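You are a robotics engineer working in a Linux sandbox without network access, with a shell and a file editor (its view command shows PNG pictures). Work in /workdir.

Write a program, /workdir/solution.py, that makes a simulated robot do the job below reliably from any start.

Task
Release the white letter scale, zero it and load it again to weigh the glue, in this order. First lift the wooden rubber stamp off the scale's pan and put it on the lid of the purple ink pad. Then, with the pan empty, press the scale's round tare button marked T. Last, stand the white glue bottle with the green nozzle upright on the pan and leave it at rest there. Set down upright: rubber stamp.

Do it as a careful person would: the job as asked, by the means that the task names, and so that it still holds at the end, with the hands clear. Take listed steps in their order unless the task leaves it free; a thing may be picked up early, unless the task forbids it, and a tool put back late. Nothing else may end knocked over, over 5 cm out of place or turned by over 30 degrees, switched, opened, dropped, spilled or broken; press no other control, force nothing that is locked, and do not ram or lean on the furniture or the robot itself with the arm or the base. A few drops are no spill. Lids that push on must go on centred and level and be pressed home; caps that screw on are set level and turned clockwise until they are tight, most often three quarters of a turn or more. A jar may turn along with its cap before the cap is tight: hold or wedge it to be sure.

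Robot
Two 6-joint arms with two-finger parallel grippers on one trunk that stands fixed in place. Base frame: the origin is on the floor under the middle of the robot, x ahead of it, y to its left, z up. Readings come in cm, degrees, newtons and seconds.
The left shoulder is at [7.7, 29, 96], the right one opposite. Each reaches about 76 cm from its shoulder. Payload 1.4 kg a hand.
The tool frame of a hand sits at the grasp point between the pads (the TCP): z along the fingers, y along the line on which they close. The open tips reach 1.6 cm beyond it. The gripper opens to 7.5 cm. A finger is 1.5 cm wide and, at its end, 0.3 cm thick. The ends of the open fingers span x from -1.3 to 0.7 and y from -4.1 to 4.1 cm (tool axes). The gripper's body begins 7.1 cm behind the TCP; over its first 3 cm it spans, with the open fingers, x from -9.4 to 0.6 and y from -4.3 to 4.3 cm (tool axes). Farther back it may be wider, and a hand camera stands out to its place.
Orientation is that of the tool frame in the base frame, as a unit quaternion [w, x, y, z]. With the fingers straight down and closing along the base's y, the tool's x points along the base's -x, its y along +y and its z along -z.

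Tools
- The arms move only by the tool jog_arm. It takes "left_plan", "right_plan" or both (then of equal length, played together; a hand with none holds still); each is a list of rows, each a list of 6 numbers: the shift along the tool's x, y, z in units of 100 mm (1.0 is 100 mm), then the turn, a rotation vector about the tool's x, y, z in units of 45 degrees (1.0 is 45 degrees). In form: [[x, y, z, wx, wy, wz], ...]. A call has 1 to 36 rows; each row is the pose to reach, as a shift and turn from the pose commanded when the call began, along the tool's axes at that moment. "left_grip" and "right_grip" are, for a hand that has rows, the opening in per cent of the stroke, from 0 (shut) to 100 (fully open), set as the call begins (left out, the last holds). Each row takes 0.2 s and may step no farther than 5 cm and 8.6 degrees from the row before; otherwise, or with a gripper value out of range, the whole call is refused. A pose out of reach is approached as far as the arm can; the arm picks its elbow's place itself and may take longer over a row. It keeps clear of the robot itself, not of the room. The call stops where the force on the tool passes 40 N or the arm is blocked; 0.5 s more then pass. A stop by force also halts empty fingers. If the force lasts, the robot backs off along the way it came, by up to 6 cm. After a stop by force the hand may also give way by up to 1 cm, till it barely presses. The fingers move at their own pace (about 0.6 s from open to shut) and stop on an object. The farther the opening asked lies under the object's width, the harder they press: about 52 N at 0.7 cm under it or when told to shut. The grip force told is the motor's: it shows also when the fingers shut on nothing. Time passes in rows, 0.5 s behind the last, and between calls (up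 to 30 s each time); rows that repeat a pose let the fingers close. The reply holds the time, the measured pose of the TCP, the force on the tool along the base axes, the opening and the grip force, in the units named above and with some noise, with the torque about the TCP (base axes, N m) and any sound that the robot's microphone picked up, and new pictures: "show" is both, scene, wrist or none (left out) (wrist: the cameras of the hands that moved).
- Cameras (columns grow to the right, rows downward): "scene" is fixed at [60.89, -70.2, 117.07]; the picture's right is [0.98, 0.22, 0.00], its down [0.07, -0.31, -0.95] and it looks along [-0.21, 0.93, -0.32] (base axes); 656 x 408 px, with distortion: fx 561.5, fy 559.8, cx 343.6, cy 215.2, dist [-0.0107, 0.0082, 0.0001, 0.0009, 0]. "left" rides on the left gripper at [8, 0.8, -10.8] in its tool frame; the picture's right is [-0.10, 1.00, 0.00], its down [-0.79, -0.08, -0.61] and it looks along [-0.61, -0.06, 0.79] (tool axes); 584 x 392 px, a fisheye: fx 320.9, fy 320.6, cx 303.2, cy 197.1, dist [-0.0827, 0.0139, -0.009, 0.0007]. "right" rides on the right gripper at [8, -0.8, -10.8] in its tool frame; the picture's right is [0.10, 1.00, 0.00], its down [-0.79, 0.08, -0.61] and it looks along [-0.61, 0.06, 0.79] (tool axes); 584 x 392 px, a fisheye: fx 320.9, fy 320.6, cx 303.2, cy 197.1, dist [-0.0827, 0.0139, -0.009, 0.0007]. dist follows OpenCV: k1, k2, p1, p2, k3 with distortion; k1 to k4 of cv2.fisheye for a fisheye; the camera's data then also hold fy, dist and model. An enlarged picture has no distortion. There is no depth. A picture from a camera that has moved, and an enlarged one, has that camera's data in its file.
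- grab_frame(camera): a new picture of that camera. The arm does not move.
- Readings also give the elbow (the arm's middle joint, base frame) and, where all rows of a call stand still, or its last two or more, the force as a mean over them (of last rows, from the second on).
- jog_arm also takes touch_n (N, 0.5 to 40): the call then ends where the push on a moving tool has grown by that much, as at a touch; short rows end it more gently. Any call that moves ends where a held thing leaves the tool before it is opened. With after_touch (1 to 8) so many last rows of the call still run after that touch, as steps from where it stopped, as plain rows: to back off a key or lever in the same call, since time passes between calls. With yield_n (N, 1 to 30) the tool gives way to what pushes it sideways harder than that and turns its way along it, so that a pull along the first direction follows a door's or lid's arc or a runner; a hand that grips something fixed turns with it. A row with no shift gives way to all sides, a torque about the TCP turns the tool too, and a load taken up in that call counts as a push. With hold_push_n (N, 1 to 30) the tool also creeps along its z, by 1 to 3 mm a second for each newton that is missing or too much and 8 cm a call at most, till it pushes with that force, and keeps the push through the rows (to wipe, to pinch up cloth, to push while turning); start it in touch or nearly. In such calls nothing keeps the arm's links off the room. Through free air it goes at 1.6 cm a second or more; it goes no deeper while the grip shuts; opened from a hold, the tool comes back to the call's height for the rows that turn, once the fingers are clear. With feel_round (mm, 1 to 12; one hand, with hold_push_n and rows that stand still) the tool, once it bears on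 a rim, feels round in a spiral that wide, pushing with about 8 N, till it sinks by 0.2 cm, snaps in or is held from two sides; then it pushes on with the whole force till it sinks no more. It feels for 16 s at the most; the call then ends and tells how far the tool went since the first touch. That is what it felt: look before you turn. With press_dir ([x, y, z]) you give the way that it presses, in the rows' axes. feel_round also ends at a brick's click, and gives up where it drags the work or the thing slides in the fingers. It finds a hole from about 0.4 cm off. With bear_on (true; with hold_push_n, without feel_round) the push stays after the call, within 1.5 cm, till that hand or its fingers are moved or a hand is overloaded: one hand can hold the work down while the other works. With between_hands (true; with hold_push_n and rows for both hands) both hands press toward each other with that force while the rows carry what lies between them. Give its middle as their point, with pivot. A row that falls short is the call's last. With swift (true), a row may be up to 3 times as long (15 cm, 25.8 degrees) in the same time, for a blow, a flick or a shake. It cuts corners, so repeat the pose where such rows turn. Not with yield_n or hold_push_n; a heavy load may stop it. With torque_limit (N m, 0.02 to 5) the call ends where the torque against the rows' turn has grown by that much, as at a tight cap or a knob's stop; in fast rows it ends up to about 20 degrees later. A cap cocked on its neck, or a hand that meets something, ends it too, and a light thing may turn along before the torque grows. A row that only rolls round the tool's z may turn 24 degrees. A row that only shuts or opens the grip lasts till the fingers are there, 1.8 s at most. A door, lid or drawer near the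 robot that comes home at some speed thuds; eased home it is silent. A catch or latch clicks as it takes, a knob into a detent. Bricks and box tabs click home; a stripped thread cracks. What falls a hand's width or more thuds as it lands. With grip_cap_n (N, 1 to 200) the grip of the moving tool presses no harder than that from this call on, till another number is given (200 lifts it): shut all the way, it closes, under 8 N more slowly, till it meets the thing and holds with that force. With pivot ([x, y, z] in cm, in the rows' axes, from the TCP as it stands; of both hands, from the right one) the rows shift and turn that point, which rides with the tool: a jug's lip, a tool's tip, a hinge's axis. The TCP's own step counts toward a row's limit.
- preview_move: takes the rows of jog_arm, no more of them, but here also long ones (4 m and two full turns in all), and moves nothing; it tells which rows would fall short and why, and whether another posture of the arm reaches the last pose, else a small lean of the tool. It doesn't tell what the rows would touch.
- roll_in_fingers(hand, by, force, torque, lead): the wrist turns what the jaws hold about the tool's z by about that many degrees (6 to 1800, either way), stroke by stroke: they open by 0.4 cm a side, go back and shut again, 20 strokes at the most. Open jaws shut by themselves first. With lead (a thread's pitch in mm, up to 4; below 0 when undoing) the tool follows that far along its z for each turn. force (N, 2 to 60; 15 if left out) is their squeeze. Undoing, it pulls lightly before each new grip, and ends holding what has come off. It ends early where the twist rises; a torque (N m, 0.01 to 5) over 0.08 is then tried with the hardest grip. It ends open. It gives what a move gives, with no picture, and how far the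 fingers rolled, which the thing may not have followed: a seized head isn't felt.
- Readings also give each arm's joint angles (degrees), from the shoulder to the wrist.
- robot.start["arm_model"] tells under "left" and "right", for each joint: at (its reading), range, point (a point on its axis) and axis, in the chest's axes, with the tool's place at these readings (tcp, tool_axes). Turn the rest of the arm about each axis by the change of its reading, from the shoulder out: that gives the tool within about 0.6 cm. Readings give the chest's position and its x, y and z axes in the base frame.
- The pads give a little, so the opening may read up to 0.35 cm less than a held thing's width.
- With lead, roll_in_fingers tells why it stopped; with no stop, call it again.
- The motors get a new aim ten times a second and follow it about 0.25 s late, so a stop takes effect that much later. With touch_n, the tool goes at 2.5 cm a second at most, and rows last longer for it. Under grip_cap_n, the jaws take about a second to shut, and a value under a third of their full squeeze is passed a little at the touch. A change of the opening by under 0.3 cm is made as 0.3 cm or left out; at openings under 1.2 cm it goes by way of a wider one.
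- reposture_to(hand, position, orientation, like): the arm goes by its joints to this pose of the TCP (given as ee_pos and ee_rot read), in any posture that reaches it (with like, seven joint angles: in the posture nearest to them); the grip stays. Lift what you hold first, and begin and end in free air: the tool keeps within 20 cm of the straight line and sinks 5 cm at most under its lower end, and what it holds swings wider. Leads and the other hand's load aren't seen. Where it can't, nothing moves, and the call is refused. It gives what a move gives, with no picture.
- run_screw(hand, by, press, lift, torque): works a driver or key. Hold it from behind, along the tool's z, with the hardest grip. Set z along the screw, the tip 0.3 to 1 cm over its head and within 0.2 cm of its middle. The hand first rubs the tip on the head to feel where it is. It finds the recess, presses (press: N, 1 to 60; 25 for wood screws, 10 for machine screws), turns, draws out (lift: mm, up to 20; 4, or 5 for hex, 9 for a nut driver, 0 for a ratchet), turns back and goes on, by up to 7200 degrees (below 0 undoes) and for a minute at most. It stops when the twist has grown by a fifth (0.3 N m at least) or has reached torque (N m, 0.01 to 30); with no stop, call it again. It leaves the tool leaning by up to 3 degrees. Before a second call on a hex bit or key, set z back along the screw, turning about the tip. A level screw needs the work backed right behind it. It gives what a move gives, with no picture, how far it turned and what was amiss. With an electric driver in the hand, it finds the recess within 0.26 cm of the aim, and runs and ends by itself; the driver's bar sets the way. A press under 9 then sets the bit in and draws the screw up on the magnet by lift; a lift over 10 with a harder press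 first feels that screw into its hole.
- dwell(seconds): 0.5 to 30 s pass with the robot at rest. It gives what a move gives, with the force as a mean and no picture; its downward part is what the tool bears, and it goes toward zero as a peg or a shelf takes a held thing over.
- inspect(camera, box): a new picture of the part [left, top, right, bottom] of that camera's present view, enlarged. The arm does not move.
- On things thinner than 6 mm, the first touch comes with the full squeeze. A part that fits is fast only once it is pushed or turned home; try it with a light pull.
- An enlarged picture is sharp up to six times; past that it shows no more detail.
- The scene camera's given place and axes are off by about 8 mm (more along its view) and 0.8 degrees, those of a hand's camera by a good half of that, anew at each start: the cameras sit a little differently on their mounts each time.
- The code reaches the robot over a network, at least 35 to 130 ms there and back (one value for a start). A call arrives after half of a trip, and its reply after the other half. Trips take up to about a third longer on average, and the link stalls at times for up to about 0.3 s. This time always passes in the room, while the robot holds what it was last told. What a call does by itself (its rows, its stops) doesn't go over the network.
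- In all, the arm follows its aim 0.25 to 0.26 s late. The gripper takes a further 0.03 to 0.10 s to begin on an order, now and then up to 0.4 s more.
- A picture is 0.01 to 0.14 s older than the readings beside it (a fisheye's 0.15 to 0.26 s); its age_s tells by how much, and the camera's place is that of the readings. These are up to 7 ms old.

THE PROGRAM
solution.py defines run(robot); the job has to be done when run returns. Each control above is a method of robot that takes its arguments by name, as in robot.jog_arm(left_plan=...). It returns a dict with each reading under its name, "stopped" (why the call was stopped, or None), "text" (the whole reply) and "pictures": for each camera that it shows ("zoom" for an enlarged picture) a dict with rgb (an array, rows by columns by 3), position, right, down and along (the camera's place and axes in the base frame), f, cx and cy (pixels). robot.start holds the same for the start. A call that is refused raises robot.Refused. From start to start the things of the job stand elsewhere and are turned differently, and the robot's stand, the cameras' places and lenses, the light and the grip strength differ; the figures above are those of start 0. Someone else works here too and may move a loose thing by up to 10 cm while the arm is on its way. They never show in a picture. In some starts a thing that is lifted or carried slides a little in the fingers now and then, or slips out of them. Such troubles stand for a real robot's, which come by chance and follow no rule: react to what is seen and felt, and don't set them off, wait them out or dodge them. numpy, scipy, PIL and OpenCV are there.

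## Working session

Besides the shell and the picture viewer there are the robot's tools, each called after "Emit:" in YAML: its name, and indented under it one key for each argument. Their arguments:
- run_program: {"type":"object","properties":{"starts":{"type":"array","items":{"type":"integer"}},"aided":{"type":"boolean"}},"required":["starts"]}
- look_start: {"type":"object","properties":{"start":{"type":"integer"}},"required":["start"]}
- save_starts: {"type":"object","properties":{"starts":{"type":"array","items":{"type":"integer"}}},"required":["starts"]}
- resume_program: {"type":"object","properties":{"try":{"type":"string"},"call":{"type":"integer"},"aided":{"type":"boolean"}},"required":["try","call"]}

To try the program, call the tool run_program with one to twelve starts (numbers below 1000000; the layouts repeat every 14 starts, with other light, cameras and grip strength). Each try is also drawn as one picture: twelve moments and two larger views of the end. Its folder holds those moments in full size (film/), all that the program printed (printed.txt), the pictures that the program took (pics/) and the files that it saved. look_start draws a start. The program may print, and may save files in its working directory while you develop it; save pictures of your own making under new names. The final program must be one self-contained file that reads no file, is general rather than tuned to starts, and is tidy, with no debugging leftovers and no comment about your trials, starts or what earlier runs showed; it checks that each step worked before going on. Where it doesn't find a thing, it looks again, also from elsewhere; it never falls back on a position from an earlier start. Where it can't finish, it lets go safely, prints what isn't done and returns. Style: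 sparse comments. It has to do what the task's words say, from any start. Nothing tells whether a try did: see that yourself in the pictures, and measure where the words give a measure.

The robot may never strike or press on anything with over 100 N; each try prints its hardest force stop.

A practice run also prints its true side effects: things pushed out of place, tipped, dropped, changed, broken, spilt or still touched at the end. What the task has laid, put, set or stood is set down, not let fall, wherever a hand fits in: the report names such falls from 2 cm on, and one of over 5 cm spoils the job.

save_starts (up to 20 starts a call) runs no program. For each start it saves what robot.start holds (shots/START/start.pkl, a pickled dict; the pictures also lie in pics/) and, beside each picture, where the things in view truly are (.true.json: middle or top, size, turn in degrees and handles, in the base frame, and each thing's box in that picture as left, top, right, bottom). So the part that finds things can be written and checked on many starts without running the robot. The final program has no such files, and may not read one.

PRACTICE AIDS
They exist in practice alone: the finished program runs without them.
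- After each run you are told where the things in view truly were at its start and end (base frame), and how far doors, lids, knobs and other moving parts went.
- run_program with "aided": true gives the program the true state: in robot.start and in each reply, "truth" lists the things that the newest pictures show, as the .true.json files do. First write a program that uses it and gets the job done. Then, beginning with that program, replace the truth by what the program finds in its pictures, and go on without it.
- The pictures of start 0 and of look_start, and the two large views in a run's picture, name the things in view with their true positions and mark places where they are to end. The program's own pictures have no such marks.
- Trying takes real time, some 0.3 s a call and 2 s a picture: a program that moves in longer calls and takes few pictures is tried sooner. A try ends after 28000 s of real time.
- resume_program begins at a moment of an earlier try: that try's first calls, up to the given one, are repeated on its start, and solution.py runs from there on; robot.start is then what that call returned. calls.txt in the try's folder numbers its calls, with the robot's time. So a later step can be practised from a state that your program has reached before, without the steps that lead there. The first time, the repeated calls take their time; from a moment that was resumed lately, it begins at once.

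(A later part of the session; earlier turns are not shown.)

View /workdir/dev/ends.png

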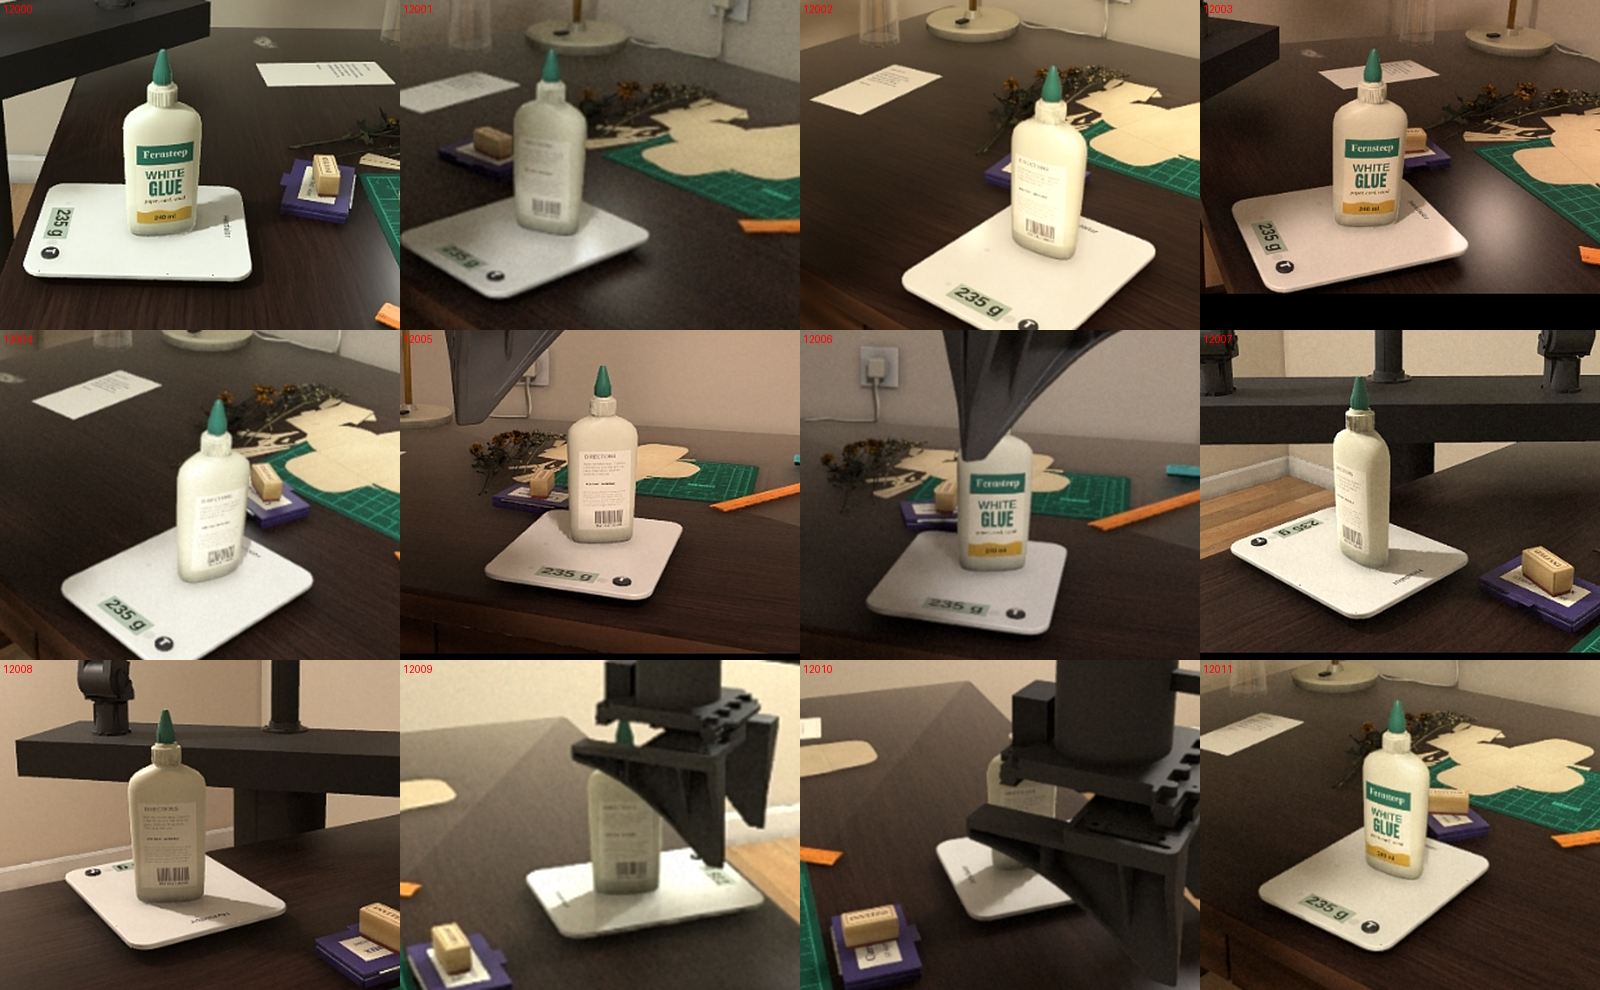

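Emit:
run_program:
  starts: [13000,13001,13002,13003,13004,13005,13006,13007,13008,13009,13010,13011]

```text
start 13000: the program ran to its end; ended at 208 s after 178 calls; force stops 0; side effects: none; picture: runs/047_start13000/film.png
truly, at the start (base frame, cm): rubber stamp middle [46.9, 7.5, 79.2], turned -151.0 degrees; ink pad middle [56.8, 18.7, 76.6], turned 158.0 degrees; letter scale tare button middle [45.9, -11.4, 77.9], slid to -0.0 (shut 0.0, open 0.2); glue bottle middle [66.6, 11.2, 84.2], turned -21.0 degrees; letter scale pan top [49.4, -0.1, 77.8], turned -45.0 degrees; letter scale middle [48.1, -1.4, 76.9], turned -45.0 degrees; ink pad lid middle [56.8, 18.5, 77.4], turned to -0.0 degrees (shut 0.0, open 125.0); left table drawer middle [25.9, 28.8, 66.4], slid to 0.0 (shut 0.0, open 31.0); glue nozzle middle [66.6, 11.2, 93.5], turned to 0.0 degrees (shut 0.0, open 180.0); long thin paper wedge middle [58.5, 33.0, 76.0], its own corners [[53.8, 31.5, 76.0], [54.4, 30.3, 76.0], [63.1, 35.0, 76.0], [62.7, 35.2, 76.0]], 100% lying open; long wide paper wedge middle [58.9, 34.4, 76.0], its own corners [[53.6, 33.5, 76.1], [53.7, 31.6, 76.0], [64.2, 36.2, 76.1], [53.6, 33.5, 76.1]], 100% lying open; paper strip middle [59.9, 36.5, 76.0], its own corners [[57.8, 34.5, 76.0], [57.8, 34.5, 76.0], [61.5, 38.1, 76.0], [59.9, 37.4, 76.0]], 100% lying open; paper strip middle [58.0, 39.1, 76.0], its own corners [[55.4, 38.8, 76.0], [60.2, 37.9, 76.0], [60.6, 39.5, 76.0], [55.7, 40.1, 76.0]], 100% lying open
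truly, at the end (base frame, cm): rubber stamp middle [57.3, 18.6, 78.9], turned -134.0 degrees; ink pad middle [56.8, 18.7, 76.6], turned 158.0 degrees; letter scale tare button middle [45.9, -11.4, 77.9], slid to -0.0 (shut 0.0, open 0.2); glue bottle middle [50.0, 0.5, 86.0], turned -16.0 degrees; letter scale pan top [49.4, -0.1, 77.8], turned -45.0 degrees; letter middle [32.5, 53.8, 76.0], its own corners [[21.7, 49.1, 76.0], [29.8, 42.3, 76.0], [43.3, 58.4, 76.0], [35.2, 65.2, 76.0]], 100% lying open; left table drawer middle [25.9, 28.8, 66.4], slid to 0.0 (shut 0.0, open 31.0); glue nozzle middle [50.0, 0.5, 95.3], turned to 0.0 degrees (shut 0.0, open 180.0); long wide paper wedge middle [58.9, 34.4, 76.0], its own corners [[53.6, 33.5, 76.1], [53.7, 31.6, 76.0], [64.2, 36.2, 76.1], [53.6, 33.5, 76.1]], 100% lying open; long thin paper wedge middle [58.5, 33.0, 76.0], its own corners [[53.8, 31.5, 76.0], [54.4, 30.3, 76.0], [63.1, 35.0, 76.0], [62.7, 35.2, 76.0]], 100% lying open; chrysanthemum spray middle [52.3, 41.9, 78.2], turned -45.0 degrees; paper strip middle [58.0, 39.1, 76.0], its own corners [[55.4, 38.8, 76.0], [60.2, 37.9, 76.0], [60.6, 39.5, 76.0], [55.7, 40.1, 76.0]], 100% lying open; ink pad lid middle [56.8, 18.5, 77.4], turned to -0.0 degrees (shut 0.0, open 125.0); paper strip middle [59.9, 36.5, 76.0], its own corners [[57.8, 34.5, 76.0], [57.8, 34.5, 76.0], [61.5, 38.1, 76.0], [59.9, 37.4, 76.0]], 100% lying open; letter scale middle [48.1, -1.4, 76.9], turned -45.0 degrees; chrysanthemum spray middle [55.8, 41.3, 78.0], turned -45.0 degrees
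truly, parts that move: letter scale tare button slides from 0 (shut) to 2 (open) mm: -0 at the start, -0 to 2 on the way, -0 at the end; ink pad lid turns from 0 (shut) to 125 (open) degrees: -0 at the start, -0 to -0 on the way, -0 at the end; left table drawer slides from 0 (shut) to 310 (open) mm: 0 at the start, 0 to 0 on the way, 0 at the end; glue nozzle turns from 0 (shut) to 180 (open) degrees: 0 at the start, 0 to 0 on the way, 0 at the end; right table drawer slides from 0 (shut) to 310 (open) mm: 0 at the start, 0 to 0 on the way, 0 at the end
Setback: the bottle has slipped.
Setback: the bottle has slipped.
Done.

start 13001: the program ran to its end; ended at 154 s after 149 calls; force stops 0; side effects: none; picture: runs/047_start13001/film.png
truly, at the start (base frame, cm): rubber stamp middle [60.5, -1.7, 79.2], turned -90.0 degrees; ink pad middle [59.2, 14.9, 76.6], turned 42.0 degrees; letter scale tare button middle [49.4, -14.9, 77.9], slid to -0.0 (shut 0.0, open 0.2); glue bottle middle [64.8, 5.3, 84.2], turned -143.0 degrees; letter scale pan top [52.9, -3.7, 77.8], turned -45.0 degrees; letter scale middle [51.6, -4.9, 76.9], turned -45.0 degrees; left table drawer middle [29.5, 25.2, 66.4], slid to 0.0 (shut 0.0, open 31.0); glue nozzle middle [64.8, 5.3, 93.5], turned to 0.0 degrees (shut 0.0, open 180.0); ink pad lid middle [59.1, 15.0, 77.4], turned to -0.0 degrees (shut 0.0, open 125.0); long thin paper wedge middle [62.0, 29.5, 76.0], its own corners [[57.3, 28.0, 76.0], [57.9, 26.7, 76.0], [66.7, 31.5, 76.0], [66.3, 31.7, 76.0]], 100% lying open; long wide paper wedge middle [62.5, 30.9, 76.0], its own corners [[57.1, 30.0, 76.1], [57.2, 28.1, 76.0], [67.7, 32.6, 76.1], [57.1, 30.0, 76.1]], 100% lying open; paper scrap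 middle [62.7, 33.4, 76.0], its own corners [[61.9, 33.1, 76.0], [62.0, 31.9, 76.0], [63.4, 34.1, 76.0], [63.4, 34.2, 76.0]], 100% lying open; letter middle [36.0, 50.2, 76.0], its own corners [[25.3, 45.5, 76.0], [33.3, 38.8, 76.0], [46.8, 54.9, 76.0], [38.8, 61.6, 76.0]], 100% lying open; paper strip middle [63.4, 32.9, 76.0], its own corners [[61.4, 30.9, 76.0], [61.4, 30.9, 76.0], [65.1, 34.6, 76.0], [63.4, 33.9, 76.0]], 100% lying open; paper strip middle [61.5, 35.5, 76.0], its own corners [[58.9, 35.3, 76.0], [63.7, 34.3, 76.0], [64.1, 36.0, 76.0], [59.2, 36.5, 76.0]], 100% lying open
truly, at the end (base frame, cm): rubber stamp middle [59.1, 14.8, 78.9], turned -158.0 degrees; ink pad middle [59.2, 14.9, 76.6], turned 42.0 degrees; letter scale tare button middle [49.4, -14.9, 77.9], slid to -0.0 (shut 0.0, open 0.2); glue bottle middle [53.7, -4.2, 86.0], turned -139.0 degrees; letter scale pan top [52.9, -3.7, 77.8], turned -45.0 degrees; letter middle [36.0, 50.2, 76.0], its own corners [[25.3, 45.5, 76.0], [33.3, 38.8, 76.0], [46.8, 54.9, 76.0], [38.8, 61.6, 76.0]], 100% lying open; left table drawer middle [29.5, 25.2, 66.4], slid to 0.0 (shut 0.0, open 31.0); glue nozzle middle [53.7, -4.2, 95.3], turned to 0.0 degrees (shut 0.0, open 180.0); chrysanthemum spray middle [55.9, 38.3, 78.2], turned -45.0 degrees; long wide paper wedge middle [62.5, 30.9, 76.0], its own corners [[57.1, 30.0, 76.1], [57.2, 28.1, 76.0], [67.7, 32.6, 76.1], [57.1, 30.0, 76.1]], 100% lying open; long thin paper wedge middle [62.0, 29.5, 76.0], its own corners [[57.3, 28.0, 76.0], [57.9, 26.7, 76.0], [66.7, 31.5, 76.0], [66.3, 31.7, 76.0]], 100% lying open; paper strip middle [61.5, 35.5, 76.0], its own corners [[58.9, 35.3, 76.0], [63.7, 34.3, 76.0], [64.1, 36.0, 76.0], [59.2,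 36.5, 76.0]], 100% lying open; letter scale middle [51.6, -4.9, 76.9], turned -45.0 degrees; paper scrap middle [62.7, 33.4, 76.0], its own corners [[61.9, 33.1, 76.0], [62.0, 31.9, 76.0], [63.4, 34.1, 76.0], [63.4, 34.2, 76.0]], 100% lying open; ink pad lid middle [59.1, 15.0, 77.4], turned to -0.0 degrees (shut 0.0, open 125.0); paper strip middle [63.4, 32.9, 76.0], its own corners [[61.4, 30.9, 76.0], [61.4, 30.9, 76.0], [65.1, 34.6, 76.0], [63.4, 33.9, 76.0]], 100% lying open
truly, parts that move: letter scale tare button slides from 0 (shut) to 2 (open) mm: -0 at the start, -0 to 2 on the way, -0 at the end; left table drawer slides from 0 (shut) to 310 (open) mm: 0 at the start, 0 to 0 on the way, 0 at the end; glue nozzle turns from 0 (shut) to 180 (open) degrees: 0 at the start, 0 to 0 on the way, 0 at the end; ink pad lid turns from 0 (shut) to 125 (open) degrees: -0 at the start, -0 to -0 on the way, -0 at the end; right table drawer slides from 0 (shut) to 310 (open) mm: 0 at the start, 0 to 0 on the way, 0 at the end
Done.

start 13002: the program ran to its end; ended at 189 s after 170 calls; force stops 0; side effects: none; picture: runs/047_start13002/film.png
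truly, at the start (base frame, cm): rubber stamp middle [62.4, -3.0, 79.2], turned 34.0 degrees; ink pad middle [61.9, 21.8, 76.6], turned -48.0 degrees; letter scale tare button middle [53.0, -11.4, 77.9], slid to -0.0 (shut 0.0, open 0.2); glue bottle middle [69.8, 9.7, 84.2], turned -75.0 degrees; letter scale pan top [56.4, -0.1, 77.8], turned -45.0 degrees; letter scale middle [55.2, -1.4, 76.9], turned -45.0 degrees; left table drawer middle [33.0, 28.8, 66.4], slid to 0.0 (shut 0.0, open 31.0); ink pad lid middle [62.1, 21.9, 77.4], turned to -0.0 degrees (shut 0.0, open 125.0); glue nozzle middle [69.8, 9.7, 93.5], turned to 0.0 degrees (shut 0.0, open 180.0)
truly, at the end (base frame, cm): rubber stamp middle [62.2, 21.8, 78.9], turned 51.0 degrees; ink pad middle [61.9, 21.8, 76.6], turned -48.0 degrees; letter scale tare button middle [53.0, -11.4, 77.9], slid to -0.0 (shut 0.0, open 0.2); glue bottle middle [57.6, -0.4, 86.0], turned -75.0 degrees; letter scale pan top [56.4, -0.1, 77.8], turned -45.0 degrees; left table drawer middle [33.0, 28.8, 66.4], slid to 0.0 (shut 0.0, open 31.0); letter middle [39.6, 53.8, 76.0], its own corners [[28.8, 49.1, 76.0], [36.9, 42.3, 76.0], [50.3, 58.4, 76.0], [42.3, 65.2, 76.0]], 100% lying open; ink pad lid middle [62.1, 21.9, 77.4], turned to -0.0 degrees (shut 0.0, open 125.0); glue nozzle middle [57.6, -0.4, 95.3], turned to 0.1 degrees (shut 0.0, open 180.0); long wide paper wedge middle [66.0, 34.4, 76.0], its own corners [[60.7, 33.5, 76.1], [60.7, 31.6, 76.0], [71.3, 36.2, 76.1], [60.7, 33.5, 76.1]], 100% lying open
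truly, parts that move: letter scale tare button slides from 0 (shut) to 2 (open) mm: -0 at the start, -0 to 2 on the way, -0 at the end; left table drawer slides from 0 (shut) to 310 (open) mm: 0 at the start, 0 to 0 on the way, 0 at the end; ink pad lid turns from 0 (shut) to 125 (open) degrees: -0 at the start, -0 to -0 on the way, -0 at the end; glue nozzle turns from 0 (shut) to 180 (open) degrees: 0 at the start, 0 to 0.1 on the way, 0.1 at the end; right table drawer slides from 0 (shut) to 310 (open) mm: 0 at the start, 0 to 0 on the way, 0 at the end
Setback: the bottle has slipped.
Done.

start 13003: the program ran to its end; ended at 130 s after 131 calls; force stops 0; side effects: none; picture: runs/047_start13003/film.png
truly, at the start (base frame, cm): rubber stamp middle [47.4, 5.4, 79.2], turned 126.0 degrees; ink pad middle [56.5, 21.0, 76.6], turned -42.0 degrees; letter scale tare button middle [45.9, -11.4, 77.9], slid to -0.0 (shut 0.0, open 0.2); glue bottle middle [63.6, 10.7, 84.2], turned 30.0 degrees; letter scale pan top [49.4, -0.1, 77.8], turned -45.0 degrees; ink pad lid middle [56.6, 21.1, 77.4], turned to -0.0 degrees (shut 0.0, open 125.0); left table drawer middle [25.9, 28.8, 66.4], slid to 0.0 (shut 0.0, open 31.0); glue nozzle middle [63.6, 10.7, 93.5], turned to 0.0 degrees (shut 0.0, open 180.0); letter scale middle [48.1, -1.4, 76.9], turned -45.0 degrees; long thin paper wedge middle [58.5, 33.0, 76.0], its own corners [[53.8, 31.5, 76.0], [54.4, 30.2, 76.0], [63.2, 35.0, 76.0], [62.7, 35.2, 76.0]], 100% lying open; long wide paper wedge middle [58.9, 34.4, 76.0], its own corners [[53.6, 33.5, 76.1], [53.7, 31.6, 76.0], [64.2, 36.2, 76.1], [53.6, 33.5, 76.1]], 100% lying open; paper strip middle [58.0, 39.0, 76.0], its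 own corners [[55.4, 38.8, 76.0], [60.2, 37.8, 76.0], [60.6, 39.5, 76.0], [55.7, 40.1, 76.0]], 100% lying open; paper strip middle [59.9, 36.5, 76.0], its own corners [[57.8, 34.4, 76.0], [57.8, 34.4, 76.0], [61.5, 38.1, 76.0], [59.9, 37.4, 76.0]], 100% lying open; letter middle [32.5, 53.7, 76.0], its own corners [[21.8, 49.1, 76.0], [29.8, 42.3, 76.0], [43.3, 58.4, 76.0], [35.3, 65.2, 76.0]], 100% lying open; chrysanthemum spray middle [52.4, 41.8, 78.2], turned -45.0 degrees; short paper wedge middle [62.7, 39.4, 76.0], its own corners [[60.5, 39.0, 76.0], [60.4, 37.4, 76.1], [65.0, 40.6, 76.1], [60.5, 39.0, 76.0]], 100% lying open
truly, at the end (base frame, cm): rubber stamp middle [57.0, 21.0, 78.9], turned 138.0 degrees; ink pad middle [56.5, 21.0, 76.6], turned -42.0 degrees; letter scale tare button middle [45.9, -11.4, 77.9], slid to -0.0 (shut 0.0, open 0.2); glue bottle middle [49.8, 0.2, 86.0], turned 30.0 degrees; letter scale pan top [49.4, -0.1, 77.8], turned -45.0 degrees; letter middle [32.5, 53.7, 76.0], its own corners [[21.8, 49.1, 76.0], [29.8, 42.3, 76.0], [43.3, 58.4, 76.0], [35.3, 65.2, 76.0]], 100% lying open; left table drawer middle [25.9, 28.8, 66.4], slid to 0.0 (shut 0.0, open 31.0); long wide paper wedge middle [58.9, 34.4, 76.0], its own corners [[53.6, 33.5, 76.1], [53.7, 31.6, 76.0], [64.2, 36.2, 76.1], [53.6, 33.5, 76.1]], 100% lying open; ink pad lid middle [56.6, 21.1, 77.4], turned to -0.0 degrees (shut 0.0, open 125.0); long thin paper wedge middle [58.5, 33.0, 76.0], its own corners [[53.8, 31.5, 76.0], [54.4, 30.2, 76.0], [63.2, 35.0, 76.0], [62.7, 35.2, 76.0]], 100% lying open; glue nozzle middle [49.8, 0.2, 95.3], turned to 0.0 degrees (shut 0.0, open 180.0); chrysanthemum spray middle [52.4, 41.8, 78.2], turned -45.0 degrees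; paper strip middle [58.0, 39.0, 76.0], its own corners [[55.4, 38.8, 76.0], [60.2, 37.8, 76.0], [60.6, 39.5, 76.0], [55.7, 40.1, 76.0]], 100% lying open; paper scrap middle [59.1, 36.9, 76.0], its own corners [[58.4, 36.7, 76.0], [58.4, 35.4, 76.0], [59.9, 37.7, 76.0], [59.9, 37.8, 76.0]], 100% lying open; paper strip middle [59.9, 36.5, 76.0], its own corners [[57.8, 34.4, 76.0], [57.8, 34.4, 76.0], [61.5, 38.1, 76.0], [59.9, 37.4, 76.0]], 100% lying open; paper scrap middle [60.7, 35.6, 76.0], its own corners [[60.0, 35.4, 76.0], [60.0, 35.4, 76.0], [61.2, 35.4, 76.0], [60.4, 36.2, 76.0]], 100% lying open
truly, parts that move: letter scale tare button slides from 0 (shut) to 2 (open) mm: -0 at the start, -0 to 2 on the way, -0 at the end; ink pad lid turns from 0 (shut) to 125 (open) degrees: -0 at the start, -0 to -0 on the way, -0 at the end; left table drawer slides from 0 (shut) to 310 (open) mm: 0 at the start, 0 to 0 on the way, 0 at the end; glue nozzle turns from 0 (shut) to 180 (open) degrees: 0 at the start, 0 to 0 on the way, 0 at the end; right table drawer slides from 0 (shut) to 310 (open) mm: 0 at the start, 0 to 0 on the way, 0 at the end
Done.

start 13004: the program ran to its end; ended at 144 s after 134 calls; force stops 0; side effects: none; picture: runs/047_start13004/film.png
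truly, at the start (base frame, cm): rubber stamp middle [59.1, -4.1, 79.2], turned -132.0 degrees; ink pad middle [60.8, 15.8, 76.6], turned -46.0 degrees; letter scale tare button middle [49.4, -14.9, 77.9], slid to -0.0 (shut 0.0, open 0.2); glue bottle middle [67.9, 2.8, 84.2], turned 39.0 degrees; letter scale pan top [52.9, -3.7, 77.8], turned -45.0 degrees; left table drawer middle [29.5, 25.2, 66.4], slid to 0.0 (shut 0.0, open 31.0); letter scale middle [51.6, -4.9, 76.9], turned -45.0 degrees; ink pad lid middle [60.9, 16.0, 77.4], turned to -0.0 degrees (shut 0.0, open 125.0); glue nozzle middle [67.9, 2.8, 93.5], turned to 0.0 degrees (shut 0.0, open 180.0); long thin paper wedge middle [62.1, 29.4, 76.0], its own corners [[57.3, 28.0, 76.0], [57.9, 26.7, 76.0], [66.7, 31.4, 76.0], [66.3, 31.7, 76.0]], 100% lying open; long wide paper wedge middle [62.5, 30.8, 76.0], its own corners [[57.1, 30.0, 76.1], [57.2, 28.1, 76.0], [67.8, 32.6, 76.1], [57.1, 30.0, 76.1]], 100% lying open; letter middle [36.1, 50.2, 76.0], its own corners [[25.3, 45.5, 76.0], [33.3, 38.8, 76.0], [46.8, 54.9, 76.0], [38.8, 61.6, 76.0]], 100% lying open; paper strip middle [61.5, 35.5, 76.0], its own corners [[58.9, 35.3, 76.0], [63.7, 34.3, 76.0], [64.1, 36.0, 76.0], [59.2, 36.5, 76.0]], 100% lying open; paper strip middle [63.4, 32.9, 76.0], its own corners [[61.4, 30.9, 76.0], [61.4, 30.9, 76.0], [65.1, 34.5, 76.0], [63.4, 33.8, 76.0]], 100% lying open
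truly, at the end (base frame, cm): rubber stamp middle [61.2, 15.7, 78.9], turned -136.0 degrees; ink pad middle [60.8, 15.8, 76.6], turned -46.0 degrees; letter scale tare button middle [49.4, -14.9, 77.9], slid to -0.0 (shut 0.0, open 0.2); glue bottle middle [53.5, -3.3, 86.0], turned 40.0 degrees; letter scale pan top [52.9, -3.7, 77.8], turned -45.0 degrees; letter middle [36.1, 50.2, 76.0], its own corners [[25.3, 45.5, 76.0], [33.3, 38.8, 76.0], [46.8, 54.9, 76.0], [38.8, 61.6, 76.0]], 100% lying open; left table drawer middle [29.5, 25.2, 66.4], slid to 0.0 (shut 0.0, open 31.0); glue nozzle middle [53.5, -3.3, 95.3], turned to 0.0 degrees (shut 0.0, open 180.0); long wide paper wedge middle [62.5, 30.8, 76.0], its own corners [[57.1, 30.0, 76.1], [57.2, 28.1, 76.0], [67.8, 32.6, 76.1], [57.1, 30.0, 76.1]], 100% lying open; chrysanthemum spray middle [55.9, 38.3, 78.2], turned -45.0 degrees; long thin paper wedge middle [62.1, 29.4, 76.0], its own corners [[57.3, 28.0, 76.0], [57.9, 26.7, 76.0], [66.7, 31.4, 76.0], [66.3, 31.7, 76.0]], 100% lying open; paper strip middle [61.5, 35.5, 76.0], its own corners [[58.9, 35.3, 76.0], [63.7, 34.3, 76.0], [64.1, 36.0, 76.0], [59.2, 36.5, 76.0]], 100% lying open; paper scrap middle [62.7, 33.3, 76.0], its own corners [[61.9, 33.1, 76.0], [62.0, 31.9, 76.0], [63.4, 34.1, 76.0], [63.4, 34.2, 76.0]], 100% lying open; ink pad lid middle [60.9, 16.0, 77.4], turned to -0.0 degrees (shut 0.0, open 125.0); paper strip middle [63.4, 32.9, 76.0], its own corners [[61.4, 30.9, 76.0], [61.4, 30.9, 76.0], [65.1, 34.5, 76.0], [63.4, 33.8, 76.0]], 100% lying open; letter scale middle [51.6, -4.9, 76.9], turned -45.0 degrees
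truly, parts that move: letter scale tare button slides from 0 (shut) to 2 (open) mm: -0 at the start, -0 to 2 on the way, -0 at the end; left table drawer slides from 0 (shut) to 310 (open) mm: 0 at the start, 0 to 0 on the way, 0 at the end; ink pad lid turns from 0 (shut) to 125 (open) degrees: -0 at the start, -0 to -0 on the way, -0 at the end; glue nozzle turns from 0 (shut) to 180 (open) degrees: 0 at the start, 0 to 0 on the way, 0 at the end; right table drawer slides from 0 (shut) to 310 (open) mm: 0 at the start, 0 to 0 on the way, 0 at the end
Done.

start 13005: the program ran to its end; ended at 142 s after 139 calls; force stops 0; side effects: none; picture: runs/047_start13005/film.png
truly, at the start (base frame, cm): rubber stamp middle [60.0, 6.8, 79.2], turned -19.0 degrees; ink pad middle [62.9, 17.9, 76.6], turned -77.0 degrees; letter scale tare button middle [49.4, -7.8, 77.9], slid to -0.0 (shut 0.0, open 0.2); glue bottle middle [71.9, 5.2, 84.2], turned -55.0 degrees; letter scale pan top [52.9, 3.4, 77.8], turned -45.0 degrees; letter scale middle [51.6, 2.1, 76.9], turned -45.0 degrees; left table drawer middle [29.5, 32.3, 66.4], slid to 0.0 (shut 0.0, open 31.0); ink pad lid middle [63.0, 17.9, 77.4], turned to -0.0 degrees (shut 0.0, open 125.0); long thin paper wedge middle [62.1, 36.5, 76.0], its own corners [[57.3, 35.0, 76.0], [57.9, 33.8, 76.0], [66.7, 38.5, 76.0], [66.3, 38.7, 76.0]], 100% lying open; long wide paper wedge middle [62.5, 37.9, 76.0], its own corners [[57.1, 37.0, 76.1], [57.2, 35.1, 76.0], [67.8, 39.7, 76.1], [57.1, 37.0, 76.1]], 100% lying open; glue nozzle middle [71.9, 5.2, 93.5], turned to 0.0 degrees (shut 0.0, open 180.0)
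truly, at the end (base frame, cm): rubber stamp middle [63.4, 17.9, 78.9], turned -13.0 degrees; ink pad middle [62.9, 17.9, 76.6], turned -77.0 degrees; letter scale tare button middle [49.4, -7.8, 77.9], slid to -0.0 (shut 0.0, open 0.2); glue bottle middle [54.1, 2.7, 86.0], turned -31.0 degrees; letter scale pan top [52.9, 3.4, 77.8], turned -45.0 degrees; left table drawer middle [29.5, 32.3, 66.4], slid to 0.0 (shut 0.0, open 31.0); letter middle [36.1, 57.3, 76.0], its own corners [[25.3, 52.6, 76.0], [33.3, 45.9, 76.0], [46.8, 61.9, 76.0], [38.8, 68.7, 76.0]], 100% lying open; glue nozzle middle [54.1, 2.7, 95.3], turned to 0.0 degrees (shut 0.0, open 180.0); long wide paper wedge middle [62.5, 37.9, 76.0], its own corners [[57.1, 37.0, 76.1], [57.2, 35.1, 76.0], [67.8, 39.7, 76.1], [57.1, 37.0, 76.1]], 100% lying open; long thin paper wedge middle [62.1, 36.5, 76.0], its own corners [[57.3, 35.0, 76.0], [57.9, 33.8, 76.0], [66.7, 38.5, 76.0], [66.3, 38.7, 76.0]], 100% lying open; paper strip middle [61.5, 42.6, 76.0], its own corners [[58.9, 42.3, 76.0], [63.7, 41.4, 76.0], [64.1, 43.0, 76.0], [59.2, 43.6, 76.0]], 100% lying open; chrysanthemum spray middle [55.9, 45.4, 78.2], turned -45.0 degrees
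truly, parts that move: letter scale tare button slides from 0 (shut) to 2 (open) mm: -0 at the start, -0 to 2 on the way, -0 at the end; left table drawer slides from 0 (shut) to 310 (open) mm: 0 at the start, 0 to 0 on the way, 0 at the end; ink pad lid turns from 0 (shut) to 125 (open) degrees: -0 at the start, -0 to -0 on the way, -0 at the end; glue nozzle turns from 0 (shut) to 180 (open) degrees: 0 at the start, 0 to 0 on the way, 0 at the end; right table drawer slides from 0 (shut) to 310 (open) mm: 0 at the start, 0 to 0 on the way, 0 at the end
Done.

start 13006: the program ran to its end; ended at 137 s after 133 calls; force stops 0; side effects: none; picture: runs/047_start13006/film.png
truly, at the start (base frame, cm): rubber stamp middle [57.0, -1.3, 79.2], turned 25.0 degrees; ink pad middle [61.6, 14.1, 76.6], turned -47.0 degrees; letter scale tare button middle [45.9, -11.4, 77.9], slid to -0.0 (shut 0.0, open 0.2); glue bottle middle [68.1, -2.5, 84.2], turned 27.0 degrees; letter scale pan top [49.4, -0.1, 77.8], turned -45.0 degrees; letter scale middle [48.1, -1.4, 76.9], turned -45.0 degrees; glue nozzle middle [68.1, -2.5, 93.5], turned to 0.0 degrees (shut 0.0, open 180.0); left table drawer middle [25.9, 28.8, 66.4], slid to 0.0 (shut 0.0, open 31.0); ink pad lid middle [61.7, 14.2, 77.4], turned to -0.0 degrees (shut 0.0, open 125.0)
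truly, at the end (base frame, cm): rubber stamp middle [61.9, 14.2, 78.9], turned 44.0 degrees; ink pad middle [61.6, 14.1, 76.6], turned -47.0 degrees; letter scale tare button middle [45.9, -11.4, 77.9], slid to -0.0 (shut 0.0, open 0.2); glue bottle middle [50.1, 0.4, 86.0], turned 23.0 degrees; letter scale pan top [49.4, -0.1, 77.8], turned -45.0 degrees; letter middle [32.5, 53.7, 76.0], its own corners [[21.8, 49.1, 76.0], [29.8, 42.3, 76.0], [43.3, 58.4, 76.0], [35.3, 65.2, 76.0]], 100% lying open; left table drawer middle [25.9, 28.8, 66.4], slid to 0.0 (shut 0.0, open 31.0); glue nozzle middle [50.1, 0.4, 95.3], turned to 0.0 degrees (shut 0.0, open 180.0); long wide paper wedge middle [58.9, 34.4, 76.0], its own corners [[53.6, 33.5, 76.1], [53.7, 31.6, 76.0], [64.2, 36.2, 76.1], [53.6, 33.5, 76.1]], 100% lying open; long thin paper wedge middle [58.5, 33.0, 76.0], its own corners [[53.8, 31.5, 76.0], [54.4, 30.2, 76.0], [63.2, 35.0, 76.0], [62.7, 35.2, 76.0]], 100% lying open; chrysanthemum spray middle [52.4, 41.8, 78.2], turned -45.0 degrees; paper strip middle [58.0, 39.0, 76.0], its own corners [[55.4, 38.8, 76.0], [60.2, 37.8, 76.0], [60.6, 39.5, 76.0], [55.7, 40.1, 76.0]], 100% lying open; paper strip middle [59.9, 36.5, 76.0], its own corners [[57.8, 34.4, 76.0], [57.8, 34.4, 76.0], [61.5, 38.1, 76.0], [59.9, 37.4, 76.0]], 100% lying open; chrysanthemum spray middle [55.8, 41.3, 78.0], turned -45.0 degrees; short paper wedge middle [62.7, 39.4, 76.0], its own corners [[60.5, 39.0, 76.0], [60.4, 37.4, 76.1], [65.0, 40.6, 76.1], [60.5, 39.0, 76.0]], 100% lying open; letter scale middle [48.1, -1.4, 76.9], turned -45.0 degrees
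truly, parts that move: letter scale tare button slides from 0 (shut) to 2 (open) mm: -0 at the start, -0 to 2 on the way, -0 at the end; glue nozzle turns from 0 (shut) to 180 (open) degrees: 0 at the start, 0 to 0 on the way, 0 at the end; left table drawer slides from 0 (shut) to 310 (open) mm: 0 at the start, 0 to 0 on the way, 0 at the end; ink pad lid turns from 0 (shut) to 125 (open) degrees: -0 at the start, -0 to -0 on the way, -0 at the end; right table drawer slides from 0 (shut) to 310 (open) mm: 0 at the start, 0 to 0 on the way, 0 at the end
Done.

start 13007: the program ran to its end; ended at 157 s after 144 calls; force stops 0; side effects: none; picture: runs/047_start13007/film.png
truly, at the start (base frame, cm): rubber stamp middle [53.5, 12.3, 79.2], turned 50.0 degrees; ink pad middle [57.4, 22.5, 76.6], turned -36.0 degrees; letter scale tare button middle [49.4, -7.8, 77.9], slid to -0.0 (shut 0.0, open 0.2); glue bottle middle [72.1, -0.3, 84.2], turned 105.0 degrees; letter scale pan top [52.9, 3.4, 77.8], turned -45.0 degrees; letter middle [36.1, 57.3, 76.0], its own corners [[25.3, 52.6, 76.0], [33.3, 45.9, 76.0], [46.8, 61.9, 76.0], [38.8, 68.7, 76.0]], 100% lying open; letter scale middle [51.6, 2.1, 76.9], turned -45.0 degrees; left table drawer middle [29.5, 32.3, 66.4], slid to 0.0 (shut 0.0, open 31.0); glass vase middle [36.1, 82.7, 85.0], turned -45.0 degrees; chrysanthemum spray middle [55.9, 45.4, 78.2], turned -45.0 degrees; paper strip middle [61.5, 42.6, 76.0], its own corners [[58.9, 42.3, 76.0], [63.7, 41.4, 76.0], [64.1, 43.0, 76.0], [59.2, 43.6, 76.0]], 100% lying open; long wide paper wedge middle [62.5, 37.9, 76.0], its own corners [[57.1, 37.0, 76.1], [57.2, 35.1, 76.0], [67.8, 39.7, 76.1], [57.1, 37.0, 76.1]],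 100% lying open; chrysanthemum spray middle [59.3, 44.9, 78.0], turned -45.0 degrees; long thin paper wedge middle [62.1, 36.5, 76.0], its own corners [[57.3, 35.0, 76.0], [57.9, 33.8, 76.0], [66.7, 38.5, 76.0], [66.3, 38.7, 76.0]], 100% lying open
truly, at the end (base frame, cm): rubber stamp middle [58.1, 22.4, 78.9], turned 50.0 degrees; ink pad middle [57.4, 22.5, 76.6], turned -36.0 degrees; letter scale tare button middle [49.4, -7.8, 77.9], slid to -0.0 (shut 0.0, open 0.2); glue bottle middle [53.9, 3.6, 86.0], turned 99.0 degrees; letter scale pan top [52.9, 3.4, 77.8], turned -45.0 degrees; left table drawer middle [29.5, 32.3, 66.4], slid to 0.0 (shut 0.0, open 31.0); letter middle [36.1, 57.3, 76.0], its own corners [[25.3, 52.6, 76.0], [33.3, 45.9, 76.0], [46.8, 61.9, 76.0], [38.8, 68.7, 76.0]], 100% lying open; glue nozzle middle [53.9, 3.6, 95.3], turned to 0.0 degrees (shut 0.0, open 180.0); ink pad lid middle [57.5, 22.6, 77.4], turned to -0.0 degrees (shut 0.0, open 125.0); long wide paper wedge middle [62.5, 37.9, 76.0], its own corners [[57.1, 37.0, 76.1], [57.2, 35.1, 76.0], [67.8, 39.7, 76.1], [57.1, 37.0, 76.1]], 100% lying open; long thin paper wedge middle [62.1, 36.5, 76.0], its own corners [[57.3, 35.0, 76.0], [57.9, 33.8, 76.0], [66.7, 38.5, 76.0], [66.3, 38.7, 76.0]], 100% lying open; paper strip middle [61.5, 42.6, 76.0], its own corners [[58.9, 42.3, 76.0], [63.7, 41.4, 76.0], [64.1, 43.0, 76.0], [59.2, 43.6, 76.0]], 100% lying open; chrysanthemum spray middle [55.9, 45.4, 78.2], turned -45.0 degrees; paper scrap middle [62.7, 40.4, 76.0], its own corners [[61.9, 40.2, 76.0], [62.0, 39.0, 76.0], [63.4, 41.2, 76.0], [63.4, 41.3, 76.0]], 100% lying open
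truly, parts that move: letter scale tare button slides from 0 (shut) to 2 (open) mm: -0 at the start, -0 to 2 on the way, -0 at the end; left table drawer slides from 0 (shut) to 310 (open) mm: 0 at the start, 0 to 0 on the way, 0 at the end; ink pad lid turns from 0 (shut) to 125 (open) degrees: -0 at the start, -0 to -0 on the way, -0 at the end; glue nozzle turns from 0 (shut) to 180 (open) degrees: 0 at the start, 0 to 0 on the way, 0 at the end; right table drawer slides from 0 (shut) to 310 (open) mm: 0 at the start, 0 to 0 on the way, 0 at the end
Setback: the stamp is not on the lid yet.
Setback: the stamp is not on the lid yet.
Setback: the stamp is not on the lid yet.
Setback: the stamp has moved.
Done.

start 13008: the program ran to its end; ended at 162 s after 152 calls; force stops 0; side effects: none; picture: runs/047_start13008/film.png
truly, at the start (base frame, cm): rubber stamp middle [58.5, 1.9, 79.2], turned 134.0 degrees; ink pad middle [59.0, 16.3, 76.6], turned -61.0 degrees; letter scale tare button middle [49.4, -14.9, 77.9], slid to -0.0 (shut 0.0, open 0.2); glue bottle middle [70.7, -4.7, 84.2], turned 69.0 degrees; letter scale pan top [52.9, -3.7, 77.8], turned -45.0 degrees; left table drawer middle [29.5, 25.2, 66.4], slid to 0.0 (shut 0.0, open 31.0); ink pad lid middle [59.2, 16.4, 77.4], turned to -0.0 degrees (shut 0.0, open 125.0); letter scale middle [51.6, -4.9, 76.9], turned -45.0 degrees; long thin paper wedge middle [62.1, 29.4, 76.0], its own corners [[57.3, 28.0, 76.0], [57.9, 26.7, 76.0], [66.7, 31.4, 76.0], [66.3, 31.7, 76.0]], 100% lying open; long wide paper wedge middle [62.5, 30.8, 76.0], its own corners [[57.1, 30.0, 76.1], [57.2, 28.1, 76.0], [67.8, 32.6, 76.1], [57.1, 30.0, 76.1]], 100% lying open; letter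 middle [36.1, 50.2, 76.0], its own corners [[25.3, 45.5, 76.0], [33.3, 38.8, 76.0], [46.8, 54.9, 76.0], [38.8, 61.6, 76.0]], 100% lying open; paper scrap middle [62.7, 33.3, 76.0], its own corners [[61.9, 33.1, 76.0], [62.0, 31.9, 76.0], [63.4, 34.1, 76.0], [63.4, 34.2, 76.0]], 100% lying open; paper strip middle [61.5, 35.5, 76.0], its own corners [[58.9, 35.3, 76.0], [63.7, 34.3, 76.0], [64.1, 36.0, 76.0], [59.2, 36.5, 76.0]], 100% lying open; paper strip middle [63.4, 32.9, 76.0], its own corners [[61.4, 30.9, 76.0], [61.4, 30.9, 76.0], [65.1, 34.5, 76.0], [63.4, 33.8, 76.0]], 100% lying open; paper scrap middle [64.3, 32.0, 76.0], its own corners [[63.6, 31.9, 76.0], [63.6, 31.9, 76.0], [64.8, 31.9, 76.0], [64.0, 32.6, 76.0]], 100% lying open
truly, at the end (base frame, cm): rubber stamp middle [59.4, 16.4, 78.9], turned 135.0 degrees; ink pad middle [59.0, 16.3, 76.6], turned -61.0 degrees; letter scale tare button middle [49.4, -14.9, 77.9], slid to -0.0 (shut 0.0, open 0.2); glue bottle middle [53.9, -3.9, 86.0], turned 75.0 degrees; letter scale pan top [52.9, -3.7, 77.8], turned -45.0 degrees; letter middle [36.1, 50.2, 76.0], its own corners [[25.3, 45.5, 76.0], [33.3, 38.8, 76.0], [46.8, 54.9, 76.0], [38.8, 61.6, 76.0]], 100% lying open; left table drawer middle [29.5, 25.2, 66.4], slid to 0.0 (shut 0.0, open 31.0); glue nozzle middle [53.9, -3.9, 95.3], turned to 0.1 degrees (shut 0.0, open 180.0); chrysanthemum spray middle [55.9, 38.3, 78.2], turned -45.0 degrees; long wide paper wedge middle [62.5, 30.8, 76.0], its own corners [[57.1, 30.0, 76.1], [57.2, 28.1, 76.0], [67.8, 32.6, 76.1], [57.1, 30.0, 76.1]], 100% lying open; long thin paper wedge middle [62.1, 29.4, 76.0], its own corners [[57.3, 28.0, 76.0], [57.9, 26.7, 76.0], [66.7, 31.4, 76.0], [66.3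, 31.7, 76.0]], 100% lying open; paper strip middle [61.5, 35.5, 76.0], its own corners [[58.9, 35.3, 76.0], [63.7, 34.3, 76.0], [64.1, 36.0, 76.0], [59.2, 36.5, 76.0]], 100% lying open; ink pad lid middle [59.2, 16.4, 77.4], turned to -0.0 degrees (shut 0.0, open 125.0); letter scale middle [51.6, -4.9, 76.9], turned -45.0 degrees; paper scrap middle [62.7, 33.3, 76.0], its own corners [[61.9, 33.1, 76.0], [62.0, 31.9, 76.0], [63.4, 34.1, 76.0], [63.4, 34.2, 76.0]], 100% lying open; paper strip middle [63.4, 32.9, 76.0], its own corners [[61.4, 30.9, 76.0], [61.4, 30.9, 76.0], [65.1, 34.5, 76.0], [63.4, 33.8, 76.0]], 100% lying open
truly, parts that move: letter scale tare button slides from 0 (shut) to 2 (open) mm: -0 at the start, -0 to 2 on the way, -0 at the end; left table drawer slides from 0 (shut) to 310 (open) mm: 0 at the start, 0 to 0 on the way, 0 at the end; ink pad lid turns from 0 (shut) to 125 (open) degrees: -0 at the start, -0 to -0 on the way, -0 at the end; glue nozzle turns from 0 (shut) to 180 (open) degrees: 0 at the start, 0 to 0.1 on the way, 0.1 at the end; right table drawer slides from 0 (shut) to 310 (open) mm: 0 at the start, 0 to 0 on the way, 0 at the end
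Setback: the bottle has slipped.
Done.

start 13009: the program ran to its end; ended at 133 s after 131 calls; force stops 0; side effects: none; picture: runs/047_start13009/film.png
truly, at the start (base frame, cm): rubber stamp middle [53.0, -4.6, 79.2], turned 133.0 degrees; ink pad middle [41.6, 22.9, 76.6], turned -39.0 degrees; letter scale tare button middle [45.9, -11.4, 77.9], slid to -0.0 (shut 0.0, open 0.2); glue bottle middle [62.6, 6.0, 84.2], turned 153.0 degrees; letter scale pan top [49.4, -0.1, 77.8], turned -45.0 degrees; letter scale middle [48.1, -1.4, 76.9], turned -45.0 degrees; ink pad lid middle [41.7, 23.1, 77.4], turned to -0.0 degrees (shut 0.0, open 125.0); glue nozzle middle [62.6, 6.0, 93.5], turned to 0.0 degrees (shut 0.0, open 180.0); left table drawer middle [25.9, 28.8, 66.4], slid to 0.0 (shut 0.0, open 31.0)
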